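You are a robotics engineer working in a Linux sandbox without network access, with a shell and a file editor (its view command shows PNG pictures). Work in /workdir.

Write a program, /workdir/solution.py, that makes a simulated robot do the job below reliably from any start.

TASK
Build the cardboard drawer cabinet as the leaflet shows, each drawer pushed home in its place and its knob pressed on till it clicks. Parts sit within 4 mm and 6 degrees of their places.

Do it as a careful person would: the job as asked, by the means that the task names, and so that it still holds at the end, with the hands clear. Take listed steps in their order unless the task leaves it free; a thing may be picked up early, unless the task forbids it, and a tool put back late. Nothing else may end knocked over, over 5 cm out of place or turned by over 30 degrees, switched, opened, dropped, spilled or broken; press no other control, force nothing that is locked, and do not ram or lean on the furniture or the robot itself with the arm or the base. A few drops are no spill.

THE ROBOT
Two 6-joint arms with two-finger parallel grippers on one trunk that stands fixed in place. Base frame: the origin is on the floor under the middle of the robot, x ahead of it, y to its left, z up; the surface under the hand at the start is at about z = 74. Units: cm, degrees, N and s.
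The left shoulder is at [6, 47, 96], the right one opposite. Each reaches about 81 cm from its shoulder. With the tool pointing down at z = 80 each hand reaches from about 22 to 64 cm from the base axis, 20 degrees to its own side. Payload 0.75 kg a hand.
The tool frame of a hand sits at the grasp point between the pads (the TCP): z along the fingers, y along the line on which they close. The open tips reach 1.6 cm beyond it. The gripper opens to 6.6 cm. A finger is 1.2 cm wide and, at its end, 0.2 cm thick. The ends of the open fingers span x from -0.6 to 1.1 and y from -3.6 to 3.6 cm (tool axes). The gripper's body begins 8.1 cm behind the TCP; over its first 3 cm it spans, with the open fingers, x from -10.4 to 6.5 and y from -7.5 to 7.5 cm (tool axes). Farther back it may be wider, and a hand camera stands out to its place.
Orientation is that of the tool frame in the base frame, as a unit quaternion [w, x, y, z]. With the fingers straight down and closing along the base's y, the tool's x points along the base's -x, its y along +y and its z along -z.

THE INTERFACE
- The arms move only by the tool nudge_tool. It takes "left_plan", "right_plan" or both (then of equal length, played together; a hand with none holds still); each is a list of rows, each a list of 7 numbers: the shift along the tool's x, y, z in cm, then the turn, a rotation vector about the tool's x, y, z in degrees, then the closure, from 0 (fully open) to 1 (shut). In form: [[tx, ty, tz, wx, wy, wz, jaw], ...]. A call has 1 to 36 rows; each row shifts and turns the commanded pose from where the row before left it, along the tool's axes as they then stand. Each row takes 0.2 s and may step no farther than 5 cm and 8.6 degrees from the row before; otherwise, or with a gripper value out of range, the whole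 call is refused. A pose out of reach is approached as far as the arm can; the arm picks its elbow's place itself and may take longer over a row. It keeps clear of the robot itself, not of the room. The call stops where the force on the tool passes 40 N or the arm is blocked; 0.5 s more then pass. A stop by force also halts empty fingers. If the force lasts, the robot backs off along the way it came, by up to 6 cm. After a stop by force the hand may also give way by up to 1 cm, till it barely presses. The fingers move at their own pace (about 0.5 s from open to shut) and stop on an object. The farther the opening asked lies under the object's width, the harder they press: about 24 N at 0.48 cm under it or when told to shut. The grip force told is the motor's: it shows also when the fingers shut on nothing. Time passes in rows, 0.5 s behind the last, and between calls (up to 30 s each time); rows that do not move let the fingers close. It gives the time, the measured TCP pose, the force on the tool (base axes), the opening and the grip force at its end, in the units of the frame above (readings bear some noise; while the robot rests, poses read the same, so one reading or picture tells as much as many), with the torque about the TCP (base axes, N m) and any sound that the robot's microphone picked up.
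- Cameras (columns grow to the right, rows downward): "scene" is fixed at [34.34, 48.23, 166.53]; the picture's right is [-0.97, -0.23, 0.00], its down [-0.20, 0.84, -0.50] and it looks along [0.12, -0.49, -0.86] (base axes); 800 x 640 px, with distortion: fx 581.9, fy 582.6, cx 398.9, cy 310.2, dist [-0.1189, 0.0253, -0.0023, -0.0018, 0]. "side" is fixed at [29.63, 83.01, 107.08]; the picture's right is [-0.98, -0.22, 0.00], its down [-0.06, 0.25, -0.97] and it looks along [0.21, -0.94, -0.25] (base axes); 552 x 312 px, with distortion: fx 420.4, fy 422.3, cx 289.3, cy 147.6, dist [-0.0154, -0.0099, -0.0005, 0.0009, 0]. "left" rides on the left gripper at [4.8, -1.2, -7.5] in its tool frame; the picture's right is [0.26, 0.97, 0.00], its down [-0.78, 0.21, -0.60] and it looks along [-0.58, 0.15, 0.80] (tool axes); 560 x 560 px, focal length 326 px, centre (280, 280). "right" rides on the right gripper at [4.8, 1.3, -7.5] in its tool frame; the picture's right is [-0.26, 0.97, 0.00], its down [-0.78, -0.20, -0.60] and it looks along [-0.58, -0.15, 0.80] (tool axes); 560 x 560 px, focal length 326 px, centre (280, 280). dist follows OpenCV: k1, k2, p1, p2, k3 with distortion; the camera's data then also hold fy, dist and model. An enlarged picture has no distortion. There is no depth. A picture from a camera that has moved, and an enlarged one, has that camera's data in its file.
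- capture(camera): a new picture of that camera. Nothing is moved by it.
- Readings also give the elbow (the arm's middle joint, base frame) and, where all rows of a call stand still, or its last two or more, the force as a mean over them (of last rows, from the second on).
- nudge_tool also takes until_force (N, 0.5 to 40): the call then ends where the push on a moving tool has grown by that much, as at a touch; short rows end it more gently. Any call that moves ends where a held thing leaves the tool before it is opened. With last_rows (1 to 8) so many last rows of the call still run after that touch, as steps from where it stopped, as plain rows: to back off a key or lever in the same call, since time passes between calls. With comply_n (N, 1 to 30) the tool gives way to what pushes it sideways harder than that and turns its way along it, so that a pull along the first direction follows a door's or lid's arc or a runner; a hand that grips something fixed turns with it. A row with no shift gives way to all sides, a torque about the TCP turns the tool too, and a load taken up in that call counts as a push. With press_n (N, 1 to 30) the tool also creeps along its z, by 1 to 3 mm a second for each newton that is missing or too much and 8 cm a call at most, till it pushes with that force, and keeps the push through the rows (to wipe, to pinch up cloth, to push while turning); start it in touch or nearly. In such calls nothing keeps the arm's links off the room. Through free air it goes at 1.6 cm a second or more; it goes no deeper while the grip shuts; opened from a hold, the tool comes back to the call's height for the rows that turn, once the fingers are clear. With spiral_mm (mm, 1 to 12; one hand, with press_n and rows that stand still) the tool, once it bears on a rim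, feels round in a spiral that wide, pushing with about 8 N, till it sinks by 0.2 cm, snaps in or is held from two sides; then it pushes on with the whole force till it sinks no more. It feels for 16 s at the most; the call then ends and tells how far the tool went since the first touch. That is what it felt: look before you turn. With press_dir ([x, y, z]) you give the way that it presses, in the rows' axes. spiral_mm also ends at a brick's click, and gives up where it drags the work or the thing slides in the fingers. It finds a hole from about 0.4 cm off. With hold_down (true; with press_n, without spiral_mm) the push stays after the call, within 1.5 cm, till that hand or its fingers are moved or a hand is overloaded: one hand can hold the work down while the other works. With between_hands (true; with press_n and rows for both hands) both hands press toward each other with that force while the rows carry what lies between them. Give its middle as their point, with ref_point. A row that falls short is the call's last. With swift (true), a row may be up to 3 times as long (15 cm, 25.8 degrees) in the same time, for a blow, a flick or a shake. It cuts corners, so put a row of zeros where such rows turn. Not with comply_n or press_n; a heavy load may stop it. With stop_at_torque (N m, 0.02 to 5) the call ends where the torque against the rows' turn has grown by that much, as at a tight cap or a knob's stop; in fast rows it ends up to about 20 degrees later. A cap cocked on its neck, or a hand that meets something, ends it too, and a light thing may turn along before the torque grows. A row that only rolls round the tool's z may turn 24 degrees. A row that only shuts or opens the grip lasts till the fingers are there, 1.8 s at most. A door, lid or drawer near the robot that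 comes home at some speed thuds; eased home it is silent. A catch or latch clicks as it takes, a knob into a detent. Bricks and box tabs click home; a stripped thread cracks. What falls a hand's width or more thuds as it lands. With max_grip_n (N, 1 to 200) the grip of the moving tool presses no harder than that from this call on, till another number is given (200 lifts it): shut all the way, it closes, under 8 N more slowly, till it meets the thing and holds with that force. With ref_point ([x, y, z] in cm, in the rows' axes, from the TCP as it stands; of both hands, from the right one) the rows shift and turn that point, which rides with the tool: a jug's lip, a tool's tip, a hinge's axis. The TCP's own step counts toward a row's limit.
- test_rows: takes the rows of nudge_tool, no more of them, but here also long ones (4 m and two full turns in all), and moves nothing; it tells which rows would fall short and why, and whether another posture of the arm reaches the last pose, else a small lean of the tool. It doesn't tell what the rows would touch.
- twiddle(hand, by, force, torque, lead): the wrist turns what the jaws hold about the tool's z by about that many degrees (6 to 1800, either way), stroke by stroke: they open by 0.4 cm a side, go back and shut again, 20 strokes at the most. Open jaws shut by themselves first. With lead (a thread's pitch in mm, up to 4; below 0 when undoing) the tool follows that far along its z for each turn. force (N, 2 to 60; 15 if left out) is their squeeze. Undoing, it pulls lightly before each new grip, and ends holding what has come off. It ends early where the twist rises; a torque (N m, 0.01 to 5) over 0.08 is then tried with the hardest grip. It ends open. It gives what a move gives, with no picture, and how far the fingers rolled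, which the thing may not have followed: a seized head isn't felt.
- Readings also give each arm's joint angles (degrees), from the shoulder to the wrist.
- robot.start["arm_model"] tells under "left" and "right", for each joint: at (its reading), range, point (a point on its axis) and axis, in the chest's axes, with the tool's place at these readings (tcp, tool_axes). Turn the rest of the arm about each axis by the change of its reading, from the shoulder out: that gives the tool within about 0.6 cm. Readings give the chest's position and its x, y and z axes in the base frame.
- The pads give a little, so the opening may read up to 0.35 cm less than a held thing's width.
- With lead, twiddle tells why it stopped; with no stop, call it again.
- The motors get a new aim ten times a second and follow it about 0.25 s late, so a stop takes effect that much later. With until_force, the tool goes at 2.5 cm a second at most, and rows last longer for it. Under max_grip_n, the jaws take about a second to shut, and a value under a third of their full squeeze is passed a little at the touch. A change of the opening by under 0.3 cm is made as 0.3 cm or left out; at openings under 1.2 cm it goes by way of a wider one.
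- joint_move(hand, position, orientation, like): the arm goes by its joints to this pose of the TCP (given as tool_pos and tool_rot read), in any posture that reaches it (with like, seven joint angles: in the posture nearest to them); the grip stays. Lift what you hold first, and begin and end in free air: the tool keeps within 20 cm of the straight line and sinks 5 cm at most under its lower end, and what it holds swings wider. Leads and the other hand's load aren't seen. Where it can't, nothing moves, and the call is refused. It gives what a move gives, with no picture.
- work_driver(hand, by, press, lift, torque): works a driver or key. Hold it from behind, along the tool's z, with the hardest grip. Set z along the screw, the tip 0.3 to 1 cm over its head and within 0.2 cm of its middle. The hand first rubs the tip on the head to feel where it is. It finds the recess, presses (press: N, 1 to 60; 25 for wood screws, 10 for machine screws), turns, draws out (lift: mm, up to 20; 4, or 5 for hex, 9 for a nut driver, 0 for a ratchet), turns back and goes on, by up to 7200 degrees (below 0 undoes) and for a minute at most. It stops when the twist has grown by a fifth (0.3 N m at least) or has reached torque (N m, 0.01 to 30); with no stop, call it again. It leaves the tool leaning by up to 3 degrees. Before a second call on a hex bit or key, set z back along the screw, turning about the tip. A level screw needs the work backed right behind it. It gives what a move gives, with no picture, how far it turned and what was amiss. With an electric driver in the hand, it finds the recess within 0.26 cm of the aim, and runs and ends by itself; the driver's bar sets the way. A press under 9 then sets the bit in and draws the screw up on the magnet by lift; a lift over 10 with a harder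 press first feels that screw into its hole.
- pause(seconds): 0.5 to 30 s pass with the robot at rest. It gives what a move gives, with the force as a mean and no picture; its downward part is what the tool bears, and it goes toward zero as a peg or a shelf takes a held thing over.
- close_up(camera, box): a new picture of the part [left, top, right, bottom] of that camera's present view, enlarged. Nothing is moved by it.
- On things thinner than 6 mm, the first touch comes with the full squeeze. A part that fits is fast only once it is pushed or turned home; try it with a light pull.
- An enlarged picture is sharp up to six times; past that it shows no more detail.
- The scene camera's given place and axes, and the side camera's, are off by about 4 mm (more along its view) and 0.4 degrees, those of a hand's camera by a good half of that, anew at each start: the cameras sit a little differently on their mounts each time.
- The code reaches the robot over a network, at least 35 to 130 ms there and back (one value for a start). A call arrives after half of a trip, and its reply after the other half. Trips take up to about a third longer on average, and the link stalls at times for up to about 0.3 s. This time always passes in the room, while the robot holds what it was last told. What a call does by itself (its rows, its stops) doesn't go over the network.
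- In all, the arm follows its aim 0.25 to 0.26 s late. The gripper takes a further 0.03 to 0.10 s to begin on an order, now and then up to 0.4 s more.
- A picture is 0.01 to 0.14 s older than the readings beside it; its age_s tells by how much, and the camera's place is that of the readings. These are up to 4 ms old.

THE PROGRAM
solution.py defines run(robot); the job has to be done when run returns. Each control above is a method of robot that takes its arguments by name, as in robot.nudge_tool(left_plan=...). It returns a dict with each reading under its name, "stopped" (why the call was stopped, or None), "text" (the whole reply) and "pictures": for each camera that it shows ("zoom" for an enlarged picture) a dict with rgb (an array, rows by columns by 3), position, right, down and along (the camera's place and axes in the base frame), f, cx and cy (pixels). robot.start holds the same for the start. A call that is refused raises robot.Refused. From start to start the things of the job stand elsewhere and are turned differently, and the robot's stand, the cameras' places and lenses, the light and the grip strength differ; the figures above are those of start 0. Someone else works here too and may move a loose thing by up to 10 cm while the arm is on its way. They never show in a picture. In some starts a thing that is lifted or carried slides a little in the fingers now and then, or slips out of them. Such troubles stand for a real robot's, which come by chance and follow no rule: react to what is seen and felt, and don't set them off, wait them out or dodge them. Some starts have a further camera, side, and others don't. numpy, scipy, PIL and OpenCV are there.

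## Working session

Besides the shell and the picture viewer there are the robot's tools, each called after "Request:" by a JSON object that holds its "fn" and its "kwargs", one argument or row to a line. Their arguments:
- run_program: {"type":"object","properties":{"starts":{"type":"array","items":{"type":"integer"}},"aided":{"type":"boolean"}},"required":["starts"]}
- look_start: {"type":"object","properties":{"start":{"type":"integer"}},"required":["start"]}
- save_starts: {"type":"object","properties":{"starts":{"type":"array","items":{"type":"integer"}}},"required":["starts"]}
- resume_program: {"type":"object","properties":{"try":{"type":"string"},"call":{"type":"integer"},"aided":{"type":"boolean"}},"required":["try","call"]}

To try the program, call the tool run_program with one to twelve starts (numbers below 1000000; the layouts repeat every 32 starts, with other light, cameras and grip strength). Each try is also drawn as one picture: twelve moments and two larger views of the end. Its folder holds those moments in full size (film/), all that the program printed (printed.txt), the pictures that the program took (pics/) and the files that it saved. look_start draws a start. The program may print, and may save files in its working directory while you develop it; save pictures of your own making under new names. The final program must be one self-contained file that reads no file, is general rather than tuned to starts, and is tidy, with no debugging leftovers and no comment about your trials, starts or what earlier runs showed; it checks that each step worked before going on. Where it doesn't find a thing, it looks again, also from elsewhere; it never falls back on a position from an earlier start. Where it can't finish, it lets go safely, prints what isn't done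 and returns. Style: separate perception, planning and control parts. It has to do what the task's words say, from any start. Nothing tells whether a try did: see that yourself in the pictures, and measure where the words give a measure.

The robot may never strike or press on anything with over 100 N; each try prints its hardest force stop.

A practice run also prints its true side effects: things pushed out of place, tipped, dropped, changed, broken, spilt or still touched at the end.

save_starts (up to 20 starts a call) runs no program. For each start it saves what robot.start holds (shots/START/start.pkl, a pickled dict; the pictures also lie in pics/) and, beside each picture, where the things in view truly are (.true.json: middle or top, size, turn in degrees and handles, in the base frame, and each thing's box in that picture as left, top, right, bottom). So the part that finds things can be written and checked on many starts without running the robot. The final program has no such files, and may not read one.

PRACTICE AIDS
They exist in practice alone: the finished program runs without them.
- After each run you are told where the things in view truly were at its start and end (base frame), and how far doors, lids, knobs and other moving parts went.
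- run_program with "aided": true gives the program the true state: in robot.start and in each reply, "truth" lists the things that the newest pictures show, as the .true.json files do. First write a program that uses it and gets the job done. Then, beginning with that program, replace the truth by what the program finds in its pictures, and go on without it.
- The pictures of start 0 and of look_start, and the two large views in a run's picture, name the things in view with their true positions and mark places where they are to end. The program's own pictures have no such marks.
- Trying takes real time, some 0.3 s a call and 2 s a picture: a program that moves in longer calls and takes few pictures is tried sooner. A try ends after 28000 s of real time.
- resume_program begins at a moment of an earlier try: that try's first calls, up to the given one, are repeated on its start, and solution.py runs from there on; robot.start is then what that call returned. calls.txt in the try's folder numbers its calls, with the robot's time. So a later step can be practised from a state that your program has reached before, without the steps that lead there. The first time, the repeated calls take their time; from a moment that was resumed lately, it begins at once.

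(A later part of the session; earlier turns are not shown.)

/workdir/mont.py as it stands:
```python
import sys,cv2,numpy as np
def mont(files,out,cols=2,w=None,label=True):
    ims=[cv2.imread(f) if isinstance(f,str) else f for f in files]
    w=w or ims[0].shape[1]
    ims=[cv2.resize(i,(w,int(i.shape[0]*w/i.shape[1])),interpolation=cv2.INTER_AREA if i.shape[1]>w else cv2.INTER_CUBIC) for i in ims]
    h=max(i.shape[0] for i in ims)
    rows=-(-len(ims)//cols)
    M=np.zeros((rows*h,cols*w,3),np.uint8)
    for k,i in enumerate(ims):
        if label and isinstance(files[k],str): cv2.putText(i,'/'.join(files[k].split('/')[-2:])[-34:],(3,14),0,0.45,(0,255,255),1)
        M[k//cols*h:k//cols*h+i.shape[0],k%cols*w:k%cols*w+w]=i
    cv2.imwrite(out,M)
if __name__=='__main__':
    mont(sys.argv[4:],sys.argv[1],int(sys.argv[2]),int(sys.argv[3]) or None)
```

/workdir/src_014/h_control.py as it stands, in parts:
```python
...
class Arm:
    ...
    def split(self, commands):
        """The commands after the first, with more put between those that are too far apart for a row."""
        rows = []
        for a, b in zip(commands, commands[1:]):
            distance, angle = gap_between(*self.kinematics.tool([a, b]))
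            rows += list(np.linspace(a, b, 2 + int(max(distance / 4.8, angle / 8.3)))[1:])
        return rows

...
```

```bash
cd /workdir; awk '/^== green knob/{f=1} f' runs/034_start9/log.txt | grep -v "^   #.*\(plinth\|back\|deck\|roof\|red dr\|blue dr\|white dr\|yellow dr\)" | grep -v "BELIEF\|TRUTH\|clear_way" | cut -c1-170 | sed 's/ real=[0-9]*//' | head -150
```

```text
== green knob t=1444 call=1099
  route pick r w1.72 tilt44 c0.8F | fit r w1.72 tilt45 c1.0 0.3s
  route pick r w1.72 tilt44 c0.8F | fit r w1.72 tilt45 c1.0 0.3s
 pick knob  t=1444 call=1099
   #530 right knob s0.82 n65 c0.84 ok [ 0.16 -0.05  0.12] [-0.8 -0.6 -0.8]
   #530 right knob s0.89 n58 c0.78 ok [-0.24 -0.28  0.34] [-1.7  1.7 -2.5]
    settle 0.51 -> 0.34 in 5
   #531 right knob s0.81 n72 c0.88 ok [0.12 0.03 0.06] [-0.4 -0.1 -0.5]
    settle 0.26 -> 0.16 in 1
  close_on right knob  t=1461 call=1110
    shut 1.62 of 1.72 off [ 0.13 -0.    0.06]
   #532 right knob(held) s0.59 n221 c0.84 ok [0.16 0.08 0.19] [2.1 0.4 0.1]
  route fit r w1.72 tilt44 c1.0 0.3s
 fit knob green knob  t=1464 call=1113
  post_watcher  knob  t=1470 call=1114
    watcher ['left', 'right'] [31. 14. 86.]
   #533 left green drawer s0.52 n258 c0.80 ok [-0.06 -0.09  0.04] [-0.2 -0.3  0.1]
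   #534 right green drawer s0.83 n161 c0.85 ok [ 0.04 -0.02  0.02] [ 0.3 -0.1 -0.2]
   #535 scene green drawer s0.00 n0 c0.00 -- [0. 0. 0.] [0. 0. 0.]
   #536 side green drawer s0.00 n0 c0.00 -- [0. 0. 0.] [0. 0. 0.]
   #533 left knob(held) s0.89 n38 c0.80 ok [0.05 0.02 0.06] [-0.2  0.5 -0.4]
   #534 right knob(held) s0.65 n88 c0.87 ok [ 0.11  0.06 -0.  ] [ 0.2 -0.4  0.1]
   #535 scene knob(held) s0.87 n17 c0.00 -- [ 0.06 -0.01  0.01] [0.1 0.1 0.1]
   #536 side knob(held) s0.00 n0 c0.00 -- [ 0. -0.  0.] [0. 0. 0.]
   #537 left green drawer s0.48 n276 c0.79 ok [-0.01 -0.02 -0.02] [-0.1 -0.1  0. ]
   #538 right green drawer s0.80 n192 c0.88 ok [ 0.03  0.01 -0.04] [-0.1 -0.1 -0.1]
   #537 left knob(held) s0.68 n37 c0.85 ok [-0.01  0.11  0.03] [ 0.4 -0.8 -0.3]
   #538 right knob(held) s0.54 n87 c0.94 ok [0.05 0.02 0.03] [-0.2  0.   0.1]
    settle 0.23 -> 0.08 in 3
    settle 0.07 -> 0.06 in 2
   advance from [ 0.13 -0.4  -0.    0.  ] call=1134
   #539 left green drawer s0.47 n226 c0.83 ok [ 0.13 -0.04  0.01] [-0.1 -0.1  0.1]
   #540 right green drawer s0.81 n128 c0.84 ok [ 0.1   0.05 -0.05] [-0.5 -0.1 -0.2]
   #541 scene green drawer s0.00 n0 c0.00 -- [ 0. -0.  0.] [0. 0. 0.]
   #539 left knob(held) s0.68 n38 c0.83 ok [-0.    0.16  0.05] [ 1.  -1.3 -0.3]
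   #540 right knob(held) s0.54 n87 c0.94 ok [0.12 0.06 0.07] [-0.2  0.1  0. ]
   #541 scene knob(held) s0.00 n0 c0.00 -- [-0.  0.  0.] [0. 0. 0.]
   advanced to [ 0.07 -0.21 -0.    0.  ] turn [ 0.  -0.6 -0.3] short 0.22 asked [ 0.13 -0.36 -0.  ]
    bear left lead [-0.   0.7  0.5  0.   0.1  0. ] moved [-0.02  0.08 -0.03] turned [-0.2  0.2  0. ] F [-3.7, 3.8, 10.0]
    bear left lead [0.  1.8 1.3 0.  0.3 0. ] moved [-0.08  0.12 -0.06] turned [-0.   0.2 -0. ] F [2.1, -3.3, 20.4]
    bear right lead [-1.  -0.1 -0.1 -0.5  0.1  0. ] moved [0.19 0.02 0.18] turned [-0.1  0.1 -0.3] F [-5.4, -1.8, -2.1]
    bear right lead [-1.6 -0.1 -0.2 -0.9  0.1  0. ] moved [0.23 0.03 0.23] turned [0.  0.2 0.1] F [-4.7, 2.2, -4.8]
    bear right lead [-2.3 -0.1 -0.3 -1.3  0.2  0. ] moved [0.36 0.04 0.35] turned [0.1 0.5 0.1] F [-5.7, 2.1, -5.3]
    bear right lead [-2.9 -0.2 -0.4 -1.6  0.2  0. ] moved [0.68 0.   0.46] turned [0.3 0.9 0. ] F [-2.6, 6.4, -8.3]
    bear right lead [-3.6 -0.2 -0.5 -2.   0.3  0. ] moved [ 0.86 -0.03  0.49] turned [ 0.4  1.  -0.5] F [-4.4, 3.8, -7.9]
    bear right lead [-4.3 -0.2 -0.6 -2.3  0.3  0. ] moved [ 1.14 -0.07  0.6 ] turned [ 0.5  1.1 -0.4] F [-4.8, 3.7, -8.5]
    bear right lead [-4.9 -0.3 -0.8 -2.7  0.4  0. ] moved [ 1.45 -0.14  0.76] turned [ 0.4  1.5 -0.7] F [-4.5, 5.7, -8.9]
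    bear right lead [0. 0. 0. 0. 0. 0.] moved [-0.04  0.04  0.01] turned [-0.1 -0.   0. ] F [-0.4, -2.9, -2.2]
    bear left lead [0. 0. 0. 0. 0. 0.] moved [0.11 0.02 0.08] turned [-0.1 -0.1 -0.3] F [-4.5, 5.2, -1.5]
  post_watcher  knob  t=1524 call=1154
    watcher ['left', 'right'] [34. 13. 87.]
      surprise 41
      surprise 34
      surprise 34
   #543 left green drawer s0.02 n283 c0.35 NO [-0.01  0.04  0.03] [-0.1  0.   0.1]
   #544 right green drawer s0.02 n329 c0.35 NO [ 0.06  0.03 -0.27] [-0.6 -0.1  0.3]
   #544 right green drawer s0.20 n489 c0.59 NO [-0.03 -1.99  0.57] [ 3.  -0.7  4.4]
   #543 left green drawer s0.19 n393 c0.68 NO [-0.08 -2.02 -0.12] [ 0.4 -0.4  1.8]
   #544 right green drawer s0.20 n489 c0.59 NO [-0.03 -1.99  0.57] [ 3.  -0.7  4.4]
   #543 left green drawer s0.19 n393 c0.68 NO [-0.08 -2.02 -0.12] [ 0.4 -0.4  1.8]
   #544 right green drawer s0.20 n489 c0.59 NO [-0.03 -1.99  0.57] [ 3.  -0.7  4.4]
   #543 left green drawer s0.19 n393 c0.68 NO [-0.08 -2.02 -0.12] [ 0.4 -0.4  1.8]
   #543 left knob(held) s0.13 n60 c0.41 NO [-0.32  0.27  0.16] [-0.2 -0.8  0.1]
   #544 right knob(held) s0.28 n89 c0.96 NO [0.14 0.06 0.08] [-1.   1.1 -0.1]
   #543 left knob(held) s0.15 n64 c0.41 NO [-0.36  0.2   0.12] [ 1.9 -4.5  0.3]
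   #544 right knob(held) s0.44 n90 c0.96 ok [0.12 0.04 0.07] [-4.6  6.2 -0.4]
   #543 left knob(held) s0.40 n33 c0.88 ok [-0.14  0.01  0.05] [-0.2  0.3 -0.6]
   #544 right knob(held) s0.44 n90 c0.96 ok [0.12 0.04 0.07] [-4.6  6.2 -0.4]
   #543 left knob(held) s0.40 n33 c0.88 ok [-0.14  0.01  0.05] [-0.2  0.3 -0.6]
   #544 right knob(held) s0.45 n90 c0.96 ok [0.17 0.08 0.09] [-0.1 -0.1 -0. ]
    settle 0.08 -> 0.05 in 1
   #545 left green drawer s0.10 n315 c0.56 NO [ 0.04 -0.38 -0.21] [ 0.3  0.  -0.3]
   #546 right green drawer s0.01 n448 c0.28 NO [0.03 0.04 0.07] [0.1 0.2 0.2]
   #546 right green drawer s0.41 n455 c0.31 ok [-0.05 -1.05  0.15] [ 1.4 -1.5  1. ]
      surprise 26
   #545 left green drawer s0.54 n379 c0.65 ok [-0.12 -0.04  0.13] [ 0.6 -1.  -0.4]
   #546 right green drawer s0.42 n477 c0.30 ok [ 0.02 -0.    0.02] [ 0.3 -0.4 -0.2]
   #545 left green drawer s0.54 n384 c0.64 ok [-0.24 -1.08  0.15] [ 0.7 -1.3  1.3]
      surprise 32
   #546 right green drawer s0.42 n455 c0.31 ok [ 0.14 -0.01  0.09] [ 1.2 -1.1 -0.4]
   #545 left green drawer s0.54 n377 c0.66 ok [-0.06 -0.02  0.08] [ 0.5 -0.7 -0.1]
   #545 left knob(held) s0.41 n40 c0.82 ok [0.04 0.17 0.01] [ 1.2 -2.4  1.1]
   #546 right knob(held) s0.47 n79 c0.90 ok [0.1  0.04 0.03] [ 0.7 -1.2  0.3]
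    settle 0.23 -> 0.09 in 5
    settle 0.04 -> 0.04 in 0
   advance from [-0.08 -0.47  0.06  0.  ] call=1177
      surprise 25
      surprise 145
      surprise 65
   #547 left green drawer s0.53 n330 c0.33 ok [-0.28 -0.45  0.11] [-0.1 -0.8  0.2]
      surprise 29
   #548 right green drawer s0.28 n438 c0.25 NO [0.1  0.12 0.02] [ 0.  -0.5 -0.4]
   #549 scene green drawer s0.00 n0 c0.00 -- [0. 0. 0.] [0. 0. 0.]
   #548 right green drawer s0.43 n434 c0.25 ok [-0.05 -0.24  0.03] [-0.2 -0.9  0.1]
   #547 left green drawer s0.63 n330 c0.30 ok [-0.1  -0.18  0.05] [ 0.2 -1.  -0.5]
      surprise 28
   #548 right green drawer s0.45 n422 c0.29 ok [0.   0.01 0.02] [ 0.  -0.2 -0. ]
   #547 left green drawer s0.58 n333 c0.29 ok [-0.26 -0.44  0.1 ] [ 0.2 -1.2  0.2]
   #548 right green drawer s0.43 n435 c0.24 ok [0.19 0.17 0.  ] [-0.2 -0.5 -0.2]
   #547 left green drawer s0.63 n333 c0.30 ok [-0.06 -0.07  0.03] [ 0.3 -0.6 -0.1]
   #547 left knob(held) s0.71 n31 c0.88 ok [-0.02  0.05  0.06] [ 1.7 -3.1  0.7]
   #548 right knob(held) s0.62 n75 c0.92 ok [0.14 0.06 0.01] [ 1.6 -1.1  0.4]
   #549 scene knob(held) s0.00 n0 c0.00 -- [0. 0. 0.] [0. 0. 0.]
   advanced to [ 0.07 -0.12  0.08  0.  ] turn [ 1.8 -3.8  0.6] short 0.17 asked [-0.08 -0.36  0.06]
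      surprise 27
    bear left lead [-0.   0.7  0.6 -0.1  0.3 -0. ] moved [0.02 0.   0.  ] turned [-0.1 -0.1  0.2] F [-2.1, 2.8, 9.2]
    bear left lead [-0.   1.9  1.6 -0.2  0.8 -0. ] moved [-0.08  0.05 -0.02] turned [-0.2  0.1 -0.1] F [-1.0, 0.6, 19.8]
    bear right lead [-0.9 -0.1 -0.2 -0.5  0.1 -0. ] moved [ 0.52 -0.23  0.27] turned [-0.3  0.5 -0.3] F [0.3, 1.2, -4.9]
    bear right lead [-1.5 -0.1 -0.3 -0.8  0.1 -0. ] moved [ 0.65 -0.25  0.31] turned [-0.3  0.3  0.1] F [-2.2, -0.4, -6.7]
    bear right lead [-2.1 -0.1 -0.4 -1.2  0.2 -0. ] moved [ 0.74 -0.3   0.34] turned [-0.4  0.5  0.1] F [-2.6, -1.3, -7.5]
    bear right lead [-2.7 -0.2 -0.5 -1.5  0.2 -0. ] moved [ 0.87 -0.39  0.39] turned [-0.4  0.4 -0.3] F [-4.7, -1.8, -9.6]
    bear right lead [-3.3 -0.2 -0.6 -1.9  0.2 -0. ] moved [ 1.13 -0.4   0.53] turned [-0.3  0.7  0.1] F [-5.5, 0.8, -9.0]
    bear right lead [-3.9 -0.3 -0.7 -2.2  0.3 -0.1] moved [ 1.27 -0.39  0.59] turned [-0.2  1.  -0.1] F [-3.4, 2.6, -10.3]
    bear right lead [-4.5 -0.3 -0.8 -2.5  0.3 -0.1] moved [ 1.42 -0.43  0.63] turned [-0.1  1.1 -0.2] F [-5.6, 1.8, -9.3]
    bear right lead [0. 0. 0. 0. 0. 0.] moved [-0.31  0.16 -0.11] turned [ 0.2 -0.2 -0. ] F [1.3, 2.1, -7.4]
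    bear left lead [0. 0. 0. 0. 0. 0.] moved [ 0.04 -0.06  0.02] turned [ 0.  -0.2  0.2] F [0.9, -0.4, 0.5]
  post_watcher  knob  t=1592 call=1197
    watcher ['left', 'right'] [33. 14. 87.]
      surprise 35
   #551 left green drawer s0.32 n293 c0.49 ok [ 0.03 -0.32 -0.22] [ 0.1  0.1 -0.5]
      surprise 36
   #552 right green drawer s0.18 n452 c0.80 NO [ 0.11 -0.19 -0.15] [-0.6 -0.4 -0.5]
   #552 right green drawer s0.32 n497 c0.67 ok [ 0.03 -0.65 -0.18] [ 0.1  0.  -2.5]
   #551 left green drawer s0.54 n359 c0.50 ok [-0.04  0.06 -0.07] [-0.3  0.1 -0.2]
   #552 right green drawer s0.34 n492 c0.70 ok [ 0.01 -0.   -0.04] [-0.1 -0.  -0. ]
   #551 left green drawer s0.53 n361 c0.52 ok [-0.05 -0.62 -0.13] [-0.2  0.2 -2.6]
   #552 right green drawer s0.35 n496 c0.69 ok [ 0.11  0.   -0.14] [-0.  -0.1 -0.2]
   #551 left green drawer s0.54 n361 c0.52 ok [-0.    0.02 -0.02] [-0.1  0.1 -0. ]
   #551 left knob(held) s0.44 n40 c0.69 ok [0.2  0.02 0.02] [-0.5  0.9 -0.2]
   #552 right knob(held) s0.39 n90 c0.90 ok [0.04 0.04 0.05] [-0.8  0.8 -0.2]
   #552 right knob(held) s0.51 n89 c0.90 ok [0.13 0.08 0.06] [-4.5  6.2 -0.6]
   #551 left knob(held) s0.63 n32 c0.77 ok [0.16 0.09 0.06] [-0.   0.1 -0.4]
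   #552 right knob(held) s0.49 n89 c0.89 ok [-0.09 -0.04 -0.02] [ 0.1 -0.3 -0.1]
   #551 left knob(held) s0.47 n39 c0.69 ok [0.18 0.23 0.11] [-2.1  2.1  0.7]
   #552 right knob(held) s0.49 n90 c0.90 ok [-0.05 -0.03 -0.04] [-0.8  1.1 -0.3]
   #551 left knob(held) s0.58 n35 c0.76 ok [ 0.    0.03 -0.04] [-0.   0.2 -0.3]
    settle 0.46 -> 0.05 in 2
      surprise 36
   #553 left green drawer s0.31 n354 c0.52 ok [-0.08 -0.17 -0.15] [-0.1  0.  -0.6]
      surprise 29
   #554 right green drawer s0.15 n488 c0.81 NO [ 0.19 -0.04 -0.12] [ 0.  -0.  -0.3]
   #554 right green drawer s0.34 n473 c0.68 ok [ 0.09 -0.33 -0.22] [ 0.2 -0.2 -2.6]
   #553 left green drawer s0.56 n358 c0.52 ok [-0.05  0.03 -0.03] [-0.4  0.3  0. ]
   #554 right green drawer s0.36 n492 c0.67 ok [ 0.01 -0.01 -0.04] [-0.1 -0.2 -0.2]
   #553 left green drawer s0.55 n364 c0.54 ok [-0.03 -0.34 -0.11] [-0.3  0.3 -2.4]
   #554 right green drawer s0.35 n476 c0.69 ok [ 0.14  0.04 -0.17] [ 0.2 -0.3 -0.2]
   #553 left green drawer s0.56 n359 c0.51 ok [-0.02  0.01 -0.01] [-0.2  0.1 -0. ]
   #553 left knob(held) s0.71 n35 c0.86 ok [-0.08  0.02 -0.01] [ 0.6 -1.2  0.4]
   #554 right knob(held) s0.63 n86 c0.91 ok [-0.03 -0.03 -0.03] [0.3 0.2 0.2]
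    settle 0.21 -> 0.07 in 3
```

```bash
cd /workdir; r=runs/034_start9/o; python mont.py v/m.png 3 520 $r/537.jpg $r/539.jpg $r/543.jpg $r/540.jpg $r/544.jpg $r/551.jpg; grep -A1 "green knob\|SETBACK" runs/034_start9/log.txt | grep "SETBACK\|TRUTH" | tail -18 | cut -c1-60,330-640; grep -E "^11(3[3-9]|4[0-9]|5[0-3]) " runs/034_start9/moves.txt | cut -c1-200
```

```text
!! SETBACK the roof does not sit in its place t=705 call=533
  TRUTH plinth [49.8, -1.8, 75.7] -90.0 wall[ 9.5 -0.3 11. ]
!! SETBACK the knob does not go in t=1671 call=1249
  TRUTH plinth [50.9, -1.4, 75.7] -83.0 wall[ 9.5 -0.9 11. ] blue[-4.8 -1.2  4.6] y-1 t90; green[ 4.9 -2.2  4.6] y-2 t90; red[-6.5 -1.4 10.8] y0 t90; yellow[-0.2 -1.5 10.8] y-1 t90; white[ 6.4 -1.6 10.8] y-2 t90
!! SETBACK the knob does not go in as it is held t=1694 call
  TRUTH plinth [51.1, -1.3, 75.7] -82.0 wall[ 9.2 -1.1 11. ]-1 t0; blue[-4.8 -1.4  4.6] y-1 t90; green[ 4.8 -2.8  4.6] y0 t90; red[-6.8 -1.7 10.8] y-2 t90; yellow[-0.3 -1.7 10.8] y-2 t90; white[ 6.1 -1.8 10.8] y-2 t90
!! SETBACK the knob does not lie as it seemed to t=1767 call
  TRUTH plinth [51.1, -1.3, 75.7] -82.0 wall[ 9.3 -0.8 11. ]8 -1.4  4.6] y-1 t90; green[ 4.9 -1.4  4.6] y-1 t90; red[-6.7 -1.5 10.8] y-1 t90; yellow[-0.2 -1.5 10.8] y-1 t90; white[ 6.1 -1.6 10.8] y-2 t90
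!! SETBACK the left hand shut to 0.0 cm on the knob t=1850 c
  TRUTH plinth [51.1, -1.3, 75.7] -82.0 wall[ 9.3 -0.8 11. ]8 -1.4  4.6] y-1 t90; green[ 4.9 -1.4  4.6] y-1 t90; red[-6.7 -1.5 10.8] y-1 t90; yellow[-0.2 -1.5 10.8] y-1 t90; white[ 6.1 -1.6 10.8] y-2 t90
!! SETBACK the right arm was stopped: stopped in row 6 (righ
  TRUTH plinth [51.1, -1.3, 75.7] -82.0 wall[ 9.3 -0.8 11. ]8 -1.4  4.6] y-1 t90; green[ 4.9 -1.4  4.6] y-1 t90; red[-6.7 -1.5 10.8] y-1 t90; yellow[-0.2 -1.5 10.8] y-1 t90; white[ 6.1 -1.6 10.8] y-2 t90
!! SETBACK the knob is not to be seen in the right hand t=18
  TRUTH plinth [51.1, -1.3, 75.7] -82.0 wall[ 9.3 -0.8 11. ]8 -1.4  4.6] y-1 t90; green[ 4.9 -1.4  4.6] y-1 t90; red[-6.7 -1.5 10.8] y-1 t90; yellow[-0.2 -1.5 10.8] y-1 t90; white[ 6.1 -1.6 10.8] y-2 t90
!! SETBACK there is no way to move the knob t=1927 call=1379
  TRUTH plinth [51.1, -1.3, 75.7] -82.0 wall[ 9.3 -0.8 11. ]8 -1.4  4.6] y-1 t90; green[ 4.9 -1.4  4.6] y-1 t90; red[-6.7 -1.5 10.8] y-1 t90; yellow[-0.2 -1.5 10.8] y-1 t90; white[ 6.1 -1.6 10.8] y-2 t90
!! SETBACK there is no way to move the knob t=1927 call=1379
  TRUTH plinth [51.1, -1.3, 75.7] -82.0 wall[ 9.3 -0.8 11. ]8 -1.4  4.6] y-1 t90; green[ 4.9 -1.4  4.6] y-1 t90; red[-6.7 -1.5 10.8] y-1 t90; yellow[-0.2 -1.5 10.8] y-1 t90; white[ 6.1 -1.6 10.8] y-2 t90
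1133 right n 2 q [ 63.7  42.8  90.9 -69.1  43.6 -68. ] dq [ 0.   0.1 -0.2 -0.1 -0.1  0.1] lead [ 0.5 -0.3 -0.7 -0.3  0.   0.1] at [41.2 -4.7 79.6] F [-1.7, -3.6, 2.5]
1134 right n 2 q [ 63.5  42.8  90.9 -69.1  43.5 -68.1] dq [-0.3  0.  -0.  -0.  -0.  -0.1] lead [ 0.  -0.7 -0.8 -0.2  0.1  0. ] at [41.4 -4.8 79.6] F [-1.4, -2.1, 1.2]
1135 right n 2 q [ 63.2  42.8  90.9 -69.1  43.3 -68.5] dq [-0.3 -0.   0.   0.  -0.2 -0.4] lead [ 0.1 -1.7  0.1 -0.3  0.1  0.4] at [41.6 -5.  79.6] F [2.1, 4.3, -3.6]
1139 left n 21 q [-46.9  41.6  48.2   2.5  82.   -0.7] dq [ -7.7  12.3 -71.3 -59.4 122.7  81.6] lead [-0.  -0.  -1.7 -0.2  0.5  0.1] at [45.7  5.8 94.8] F [-6.4, 7.0, -2.5]
1141 left n 6 q [-46.9  45.2  49.2   2.3  76.7   0.2] dq [ 0.1  3.6  1.  -0.2 -5.3  0.8] lead [ 0.1 -0.1 -0.7 -0.   0.3 -0.3] at [46.6  4.8 90.9] F [0.9, -0.7, 2.0]
1142 left n 6 q [-47.   45.4  50.3   2.4  75.3  -0.4] dq [-0.1  0.3  1.1  0.2 -1.4 -0.5] lead [ 0.1 -0.1 -0.1  0.3 -0.1 -0.1] at [46.5  4.8 90.1] F [0.2, 0.4, 5.7]
1143 left n 4 q [-47.   45.4  50.3   2.6  75.5  -0.4] dq [-0.   0.   0.   0.2  0.2 -0.1] lead [ 0.1  0.6 -0.2 -0.1  0.5 -0.2] at [46.5  4.8 90. ] F [-3.7, 3.8, 10.0]
1144 left n 4 q [-47.   45.4  50.5   2.5  75.5  -0.4] dq [ 0.  -0.   0.1 -0.1  0.   0. ] lead [ 0.1  1.7  0.5  0.1  0.6 -0.2] at [46.4  4.9 90. ] F [2.1, -3.3, 20.4]
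1145 right n 4 q [ 63.   42.5  90.8 -68.9  43.4 -69.2] dq [-0.2 -0.  -0.3  0.1  0.1 -0.7] lead [-1.  -1.7 -0.6 -1.1  0.4  1. ] at [41.8 -5.  79.9] F [-5.4, -1.8, -2.1]
1146 right n 4 q [ 63.   42.5  90.8 -69.1  43.3 -68.7] dq [-0.  -0.   0.  -0.1 -0.   0.5] lead [-1.6 -1.7 -0.7 -1.3  0.5  0.6] at [41.8 -5.  80. ] F [-4.7, 2.2, -4.8]
1147 right n 4 q [ 62.9  42.4  90.9 -69.6  43.3 -68.5] dq [-0.1 -0.   0.  -0.5 -0.   0.3] lead [-2.2 -1.7 -0.9 -1.2  0.5  0.3] at [41.9 -5.  80.1] F [-5.7, 2.1, -5.3]
1148 right n 4 q [ 62.6  42.4  90.8 -70.2  43.1 -68.3] dq [-0.3  0.  -0.  -0.7 -0.3  0.2] lead [-2.5 -1.8 -0.9 -0.9  0.8  0.2] at [42.2 -5.  80.2] F [-2.6, 6.4, -8.3]
1149 right n 4 q [ 62.4  42.4  90.8 -70.5  42.9 -68.7] dq [-0.2  0.  -0.  -0.3 -0.1 -0.4] lead [-3.  -1.8 -1.  -0.9  1.   0.6] at [42.4 -5.  80.2] F [-4.4, 3.8, -7.9]
1150 right n 4 q [ 62.1  42.4  90.7 -70.7  42.7 -68.8] dq [-0.3 -0.  -0.1 -0.2 -0.2 -0.1] lead [-3.3 -1.8 -1.  -1.1  1.2  0.7] at [42.7 -5.1 80.3] F [-4.8, 3.7, -8.5]
1151 right n 4 q [ 61.8  42.4  90.6 -71.3  42.7 -68.9] dq [-0.3 -0.  -0.1 -0.5 -0.  -0.1] lead [-3.7 -1.8 -1.  -0.9  1.3  0.8] at [43.  -5.2 80.5] F [-4.5, 5.7, -8.9]
1152 right n 4 q [ 61.9  42.4  90.5 -71.1  42.9 -69. ] dq [ 0.1  0.  -0.1  0.1  0.2 -0. ] lead [ 0.1 -0.9 -0.2 -0.5  0.1  0.4] at [43.  -5.1 80.5] F [-0.4, -2.9, -2.2]
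1153 left n 4 q [-46.6  45.4  50.1   2.6  75.7  -0.9] dq [ 0.1  0.1 -0.4  0.   0.2 -0.2] lead [ 0.  -1.  -0.8  0.1  0.2 -0.1] at [46.8  5.1 90.2] F [-4.5, 5.2, -1.5]
```

View /workdir/v/m.png

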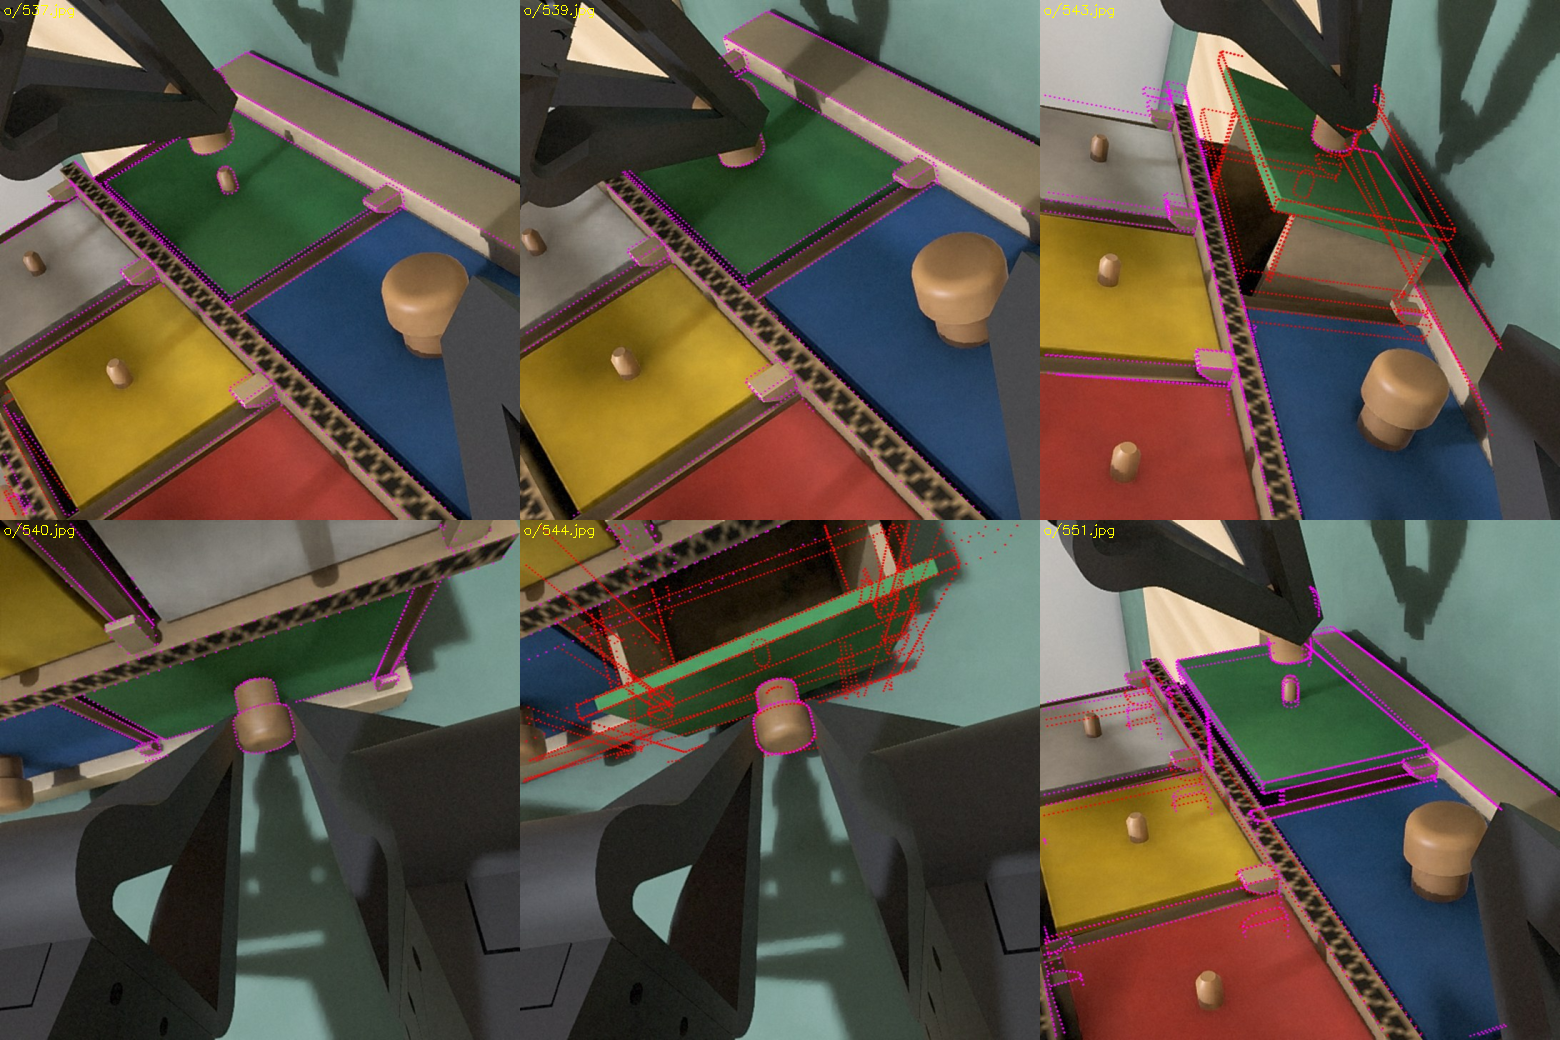

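```bash
cd /workdir; cat > dev/t40.py <<'E'
import re,glob,numpy as np,sys
rows=[]
for d in sorted(glob.glob('/workdir/runs/03[0-4]_start*')):
    try: L=open(d+'/log.txt').read().split('\n'); mv={}
    except: continue
    for l in open(d+'/moves.txt'):
        m=re.search(r'at \[([^\]]*)\]',l); mv[int(l.split()[0])]=(l.split()[1],np.array(m.group(1).split(),float))
    yaw=None;task=None;cur=None;call=None
    for l in L:
        m=re.match(r'  TRUTH plinth \[([^\]]*)\] (\S+)',l)
        if m: c=np.array(m.group(1).split(','),float); yaw=float(m.group(2))
        if l.startswith('=='): task=l.split(' t=')[0][3:]
        m=re.search(r'advance from .* call=(\d+)',l)
        if m: call=int(m.group(1))
        m=re.match(r'    bear (\w+) lead \[([^\]]*)\] moved \[([^\]]*)\].* F (.*)',l)
        if m and 'knob' in task:
            lead=np.array(m.group(2).split(),float); mo=np.array(m.group(3).split(),float)
            if cur is None: cur=dict(run=d[-11:].strip('/s'),task=task,holder=m.group(1),n=0,snap=False,moved=[],hm=0,call=call)
            if m.group(1)!=cur['holder']:
                if lead.any(): cur['n']+=1; cur['moved'].append(np.linalg.norm(mo[:2]))
            elif lead.any(): cur['hF']=eval(m.group(4))[2]
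            else:
                cur['hm']=np.linalg.norm(mo[:2]); ax=np.array([np.cos(np.radians(yaw)),np.sin(np.radians(yaw))])
                hp=[p for k,(s,p) in sorted(mv.items()) if k>cur['call']+3 and s==cur['holder'] and p[2]<91.5]
                kx={'blue':-4.8,'green':4.8,'red':-6.4,'yellow':0,'white':6.4}[task.split()[0]]
                hx=(hp[1][:2]-c[:2])@ax if len(hp)>1 else np.nan
                rows.append('%-11s %-12s %s kx%5.1f hx%5.1f off%5.1f hF%3.0f n%d %s moved %s'%(cur['run'],task,cur['holder'][0],kx,hx,abs(hx-kx),cur.get('hF',0),cur['n'],'snap' if cur['snap'] else 'NONE',np.round(cur['moved'][-1:],1))); cur=None
        if 'snap' in l and cur: cur['snap']=True
print(len(rows))
import collections
by=collections.defaultdict(list)
for r in rows:
    off=float(r.split('off')[1].split()[0]); by[int(min(off//2.5,5)) if off==off else -1].append(r)
for k in sorted(by):
    mv=[float(r.split('[')[1][:-1] or 0) for r in by[k]]
    print('off',k*2.5,'n',len(by[k]),'none',sum('NONE' in r for r in by[k]),'moved',np.percentile(mv,[50,90,100]).round(1),'steps',collections.Counter(r.split(' n')[1][0] for r in by[k]).most_common(),collections.Counter(r.split()[1] for r in by[k]).most_common())
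for r in rows:
    if 'NONE' in r or float(r.split('[')[1][:-1] or 0)>0.9: print(r)
E
python dev/t40.py; sed -n 95,184p src/h_control.py
```

```text
        """Commands the poses, each in as few rows as it takes. After a stop or a row out of reach, the robot has changed its aim."""
        rows = []
        for T in poses:
            distance, angle = gap_between(self.aim, T)
            way = [blend(self.aim, T, share) for share in np.linspace(0, 1, 2 + int(max(distance / 4.9, angle / 8.4)))]
            rows += [[*map(float, step_between(A, B) / ROW_UNITS), float(self.closure)] for A, B in itertools.pairwise(way)]
            self.aim = T
        for first in range(0, len(rows), 36):
            self.order("nudge_tool", **{self.side + "_plan": rows[first : first + 36]}, **options)
            if self.stopped or self.fell_short:
                self.aim = self.read if self.stopped else self.kinematics.tool(self.q + self.friction.lead(self.sense))
                self.adrift = not self.stopped
                break

    def realign(self):
        """Tells the robot outright where to aim, since rows only say how that changes."""
        x, y, z, w = Rotation.from_matrix(self.aim[:3, :3]).as_quat().tolist()
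        with contextlib.suppress(self.link.robot.Refused):
            self.order("joint_move", hand=self.side, position=self.aim[:3, 3].tolist(), orientation=[w, x, y, z], like=list(self.posture))
            self.adrift = False

    def timed(self, path, pace):
        """Points on a joint path, one a row, that start and end gently; pace is the share of the top speed."""
        fine = [path[:1]] + [np.linspace(a, b, 2 + int(np.abs(b - a).max() / DEG))[1:] for a, b in zip(path, path[1:])]
        fine = np.concatenate(fine)
        poses = self.kinematics.tool(fine)
        steps = step_between(poses[:-1], poses[1:])
        effort = np.max([np.linalg.norm(steps[:, :3], axis=1) / ROW_SHIFT, np.linalg.norm(steps[:, 3:], axis=1) / ROW_TURN, np.abs(np.diff(fine, axis=0)).max(1) / ROW_JOINT], axis=0)
        clock = np.concatenate([[0], np.cumsum(effort / pace + 1e-9)])
        speeds = np.ones(1)
        while speeds.sum() < clock[-1]:
            rows = np.arange(len(speeds) + 1)
            speeds = np.minimum(1, 0.4 * (1 + np.minimum(rows, rows[::-1])))
        marks = np.cumsum(speeds) / speeds.sum() * clock[-1]
        return np.column_stack([np.interp(marks, clock, joint) for joint in fine.T])

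    def follow(self, path, pace=1.0, free=True, **options):
        """Goes through the joint angles of the path. No row has a straight wrist, for that leaves its rolls open.
        In free air the arm's lag teaches the friction model."""
        before = self.q
        points = self.timed(np.array([before, *path]), 0.9 * pace)
        self.friction.travel(np.abs(points[-1] - before).sum())
        commands, last = [], before
        for q in points:
            self.sense = np.clip(self.sense + (q - last) / (0.015 * DEG), -1, 1)
            commands.append(q + self.friction.lead(self.sense))
            last = q
        commands = np.array(commands)
        straight = np.flatnonzero(np.abs(commands[:-1, 4]) < LEAST_BEND)
        commands[straight, 4] = np.copysign(LEAST_BEND, commands[straight, 4])
        self.send(self.kinematics.tool([*commands, commands[-1]]), **options)
        leads = commands[-1] - self.q
        if free and not (self.stopped or self.fell_short) and np.abs(leads).max() < MOST_LEAD and self.kinematics.stretch(self.q) > LEAST_STRETCH:
            for joint in np.flatnonzero(np.abs(self.sense) == 1):
                stuck = abs(self.q[joint] - before[joint]) < 0.25 * abs(last[joint] - before[joint])
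                self.friction.learn(joint, self.sense[joint], leads[joint] + stuck * self.sense[joint] * 0.08 * DEG)

    def settle(self, q, within, weights, tries=6):
        """Corrects the joints until the weighted miss is small enough; the longer that takes, the more is let pass."""
        for attempt in range(tries + 1):
            slopes = weights @ self.kinematics.jacobian(q)
            miss = np.linalg.norm(slopes @ (q - self.q))
            if miss < within * (1 + 0.3 * attempt) or attempt == tries:
                break
            matters = np.linalg.norm(slopes, axis=0) * np.abs(q - self.q) > 0.35 * miss
            self.follow([np.where(matters, q, self.q)])
            if self.stopped or self.fell_short:
                break
        return miss

    def torques_for(self, force, q, point):
        """The joints' torques for a force at a point of the tool. The waist is weak, so the force across the arm is kept within its means."""
        T = self.kinematics.tool(q)
        levers = (T[:3, :3] @ (step_map(shift(*point)) @ self.kinematics.jacobian(q))[:3]).T
        across = unit(levers[0])
        for share in np.linspace(0, 1, 21):
            torques = levers @ (force - share * (force @ across) * across)
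            if np.abs(torques / STIFFNESS).max() < MOST_LEAD:
                break
        return torques

    def bear(self, q, torques):
        """Commands the joints so far beyond q that they exert these torques if the arm is held there."""
        self.sense = np.clip(torques / 5, -1, 1)
        goal = self.kinematics.tool(q + self.friction.lead(self.sense) + torques / STIFFNESS)
        self.send([blend(self.aim, goal, share) for share in (1 / 3, 2 / 3, 1, 1)])

    def grip(self, opening, **options):
        self.closure = float(np.clip(1 - opening / FULL_OPENING, 0, 1))
        self.send([self.aim], **options)AttributeError: 'NoneType' object has no attribute 'radians'

The above exception was the direct cause of the following exception:

Traceback (most recent call last):
  File "/workdir/dev/t40.py", line 23, in <module>
    cur['hm']=np.linalg.norm(mo[:2]); ax=np.array([np.cos(np.radians(yaw)),np.sin(np.radians(yaw))])
                                                          ~~~~~~~~~~^^^^^
TypeError: loop of ufunc does not support argument 0 of type NoneType which has no callable radians method
```

```bash
cd /workdir; sed -i "s/if m and 'knob' in task:/if m and yaw is not None and 'knob' in task:/" dev/t40.py; python dev/t40.py; sed -n 1,20p src/h_control.py | grep -v "^$\|^#"
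```

```text
from g2_site import *  # dev
ROW_SHIFT, ROW_TURN, ROW_JOINT = 4.4, 7.6 * DEG, 11 * DEG
ROW_UNITS = np.array([1, 1, 1, DEG, DEG, DEG])
STIFFNESS = np.array([70, 265, 200, 30, 110, 10]) * 100  # of the joints, in N cm a radian
MOST_LEAD, LEAST_BEND = 6 * DEG, 2.5 * DEG
LEAST_STRETCH = 24.0  # with the wrist nearer to the waist's axis, the joints' lag says little of their friction
def read_pose(reply, side):
    w, x, y, z = reply[side + "_tool_rot"]
    return pose(reply[side + "_tool_pos"], Rotation.from_quat([x, y, z, w]).as_matrix())
def gauge(point=FINGERTIP, span=6.0, along=(0, 0, 0)):
    """Weighs a step of the tool by how far it moves a point and what lies within the span round it; a shift along a direction counts less."""Traceback (most recent call last):
  File "/workdir/dev/t40.py", line 25, in <module>
    kx={'blue':-4.8,'green':4.8,'red':-6.4,'yellow':0,'white':6.4}[task.split()[0]]
       ~~~~~~~~~~~~~~~~~~~~~~~~~~~~~~~~~~~~~~~~~~~~~~~~~~~~~~~~~~~^^^^^^^^^^^^^^^^^
KeyError: 'straighten'
```

```bash
cd /workdir; sed -i "s/\[task.split()\[0\]\]/[task.split()[-2]]/" dev/t40.py; python dev/t40.py
```

```text
133
off 0.0 n 43 none 0 moved [0.4 0.6 0.8] steps [('3', 15), ('5', 12), ('4', 12), ('6', 2), ('2', 2)] [('blue', 17), ('red', 14), ('green', 6), ('yellow', 5), ('white', 1)]
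off 2.5 n 31 none 0 moved [0.4 0.7 0.9] steps [('4', 9), ('3', 8), ('5', 8), ('6', 4), ('2', 1), ('1', 1)] [('yellow', 14), ('blue', 6), ('red', 6), ('green', 3), ('white', 2)]
off 5.0 n 32 none 8 moved [0.5 0.9 1.8] steps [('4', 8), ('5', 8), ('6', 6), ('0', 4), ('3', 3), ('7', 3)] [('white', 18), ('straighten', 4), ('yellow', 4), ('green', 3), ('red', 2), ('blue', 1)]
off 7.5 n 14 none 2 moved [0.6 1.2 1.5] steps [('4', 5), ('3', 3), ('5', 2), ('7', 2), ('6', 1), ('2', 1)] [('green', 12), ('red', 1), ('white', 1)]
off 10.0 n 8 none 4 moved [1.  1.8 2.1] steps [('7', 3), ('4', 2), ('5', 2), ('3', 1)] [('green', 5), ('white', 3)]
off 12.5 n 5 none 4 moved [1.7 2.  2. ] steps [('4', 2), ('0', 1), ('5', 1), ('7', 1)] [('white', 2), ('green', 2), ('straighten', 1)]
031_start0  straighten cabinet for red knob r kx -6.4 hx  0.2 off  6.6 hF  0 n0 NONE moved []
031_start0  red knob     r kx -6.4 hx  3.1 off  9.5 hF 20 n6 snap moved [1.1]
031_start14 straighten cabinet for white knob r kx  6.4 hx  0.1 off  6.3 hF  0 n0 NONE moved []
031_start15 straighten cabinet for white knob r kx  6.4 hx  1.0 off  5.4 hF  0 n0 NONE moved []
031_start20 straighten cabinet for white knob r kx  6.4 hx 43.6 off 37.2 hF  0 n0 NONE moved []
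031_start5  straighten cabinet for blue knob r kx -4.8 hx  0.2 off  5.0 hF  0 n0 NONE moved []
031_start5  green knob   l kx  4.8 hx -0.5 off  5.3 hF 21 n5 NONE moved [1.7]
031_start5  green knob   l kx  4.8 hx -0.5 off  5.3 hF 17 n4 NONE moved [1.8]
032_start1  white knob   l kx  6.4 hx  0.1 off  6.3 hF 19 n7 NONE moved [0.4]
032_start2  white knob   l kx  6.4 hx -6.0 off 12.4 hF 22 n7 NONE moved [1.3]
032_start2  white knob   l kx  6.4 hx -6.0 off 12.4 hF 22 n7 NONE moved [1.6]
032_start30 white knob   l kx  6.4 hx -6.8 off 13.2 hF 21 n5 snap moved [1.1]
032_start7  green knob   l kx  4.8 hx -8.7 off 13.5 hF 17 n4 NONE moved [1.7]
032_start7  green knob   l kx  4.8 hx -8.9 off 13.7 hF 22 n4 NONE moved [1.9]
032_start7  green knob   l kx  4.8 hx -6.5 off 11.3 hF 21 n5 NONE moved [2.1]
034_start13 white knob   l kx  6.4 hx -6.1 off 12.5 hF 21 n7 NONE moved [2.]
034_start26 green knob   l kx  4.8 hx -3.6 off  8.4 hF 15 n7 NONE moved [1.3]
034_start26 green knob   l kx  4.8 hx -3.9 off  8.7 hF 18 n5 snap moved [1.]
034_start9  green knob   l kx  4.8 hx -6.6 off 11.4 hF 20 n7 NONE moved [1.5]
034_start9  green knob   l kx  4.8 hx -3.6 off  8.4 hF 20 n7 NONE moved [1.5]
034_start9  green knob   l kx  4.8 hx -0.5 off  5.3 hF 19 n7 NONE moved [1.3]
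```

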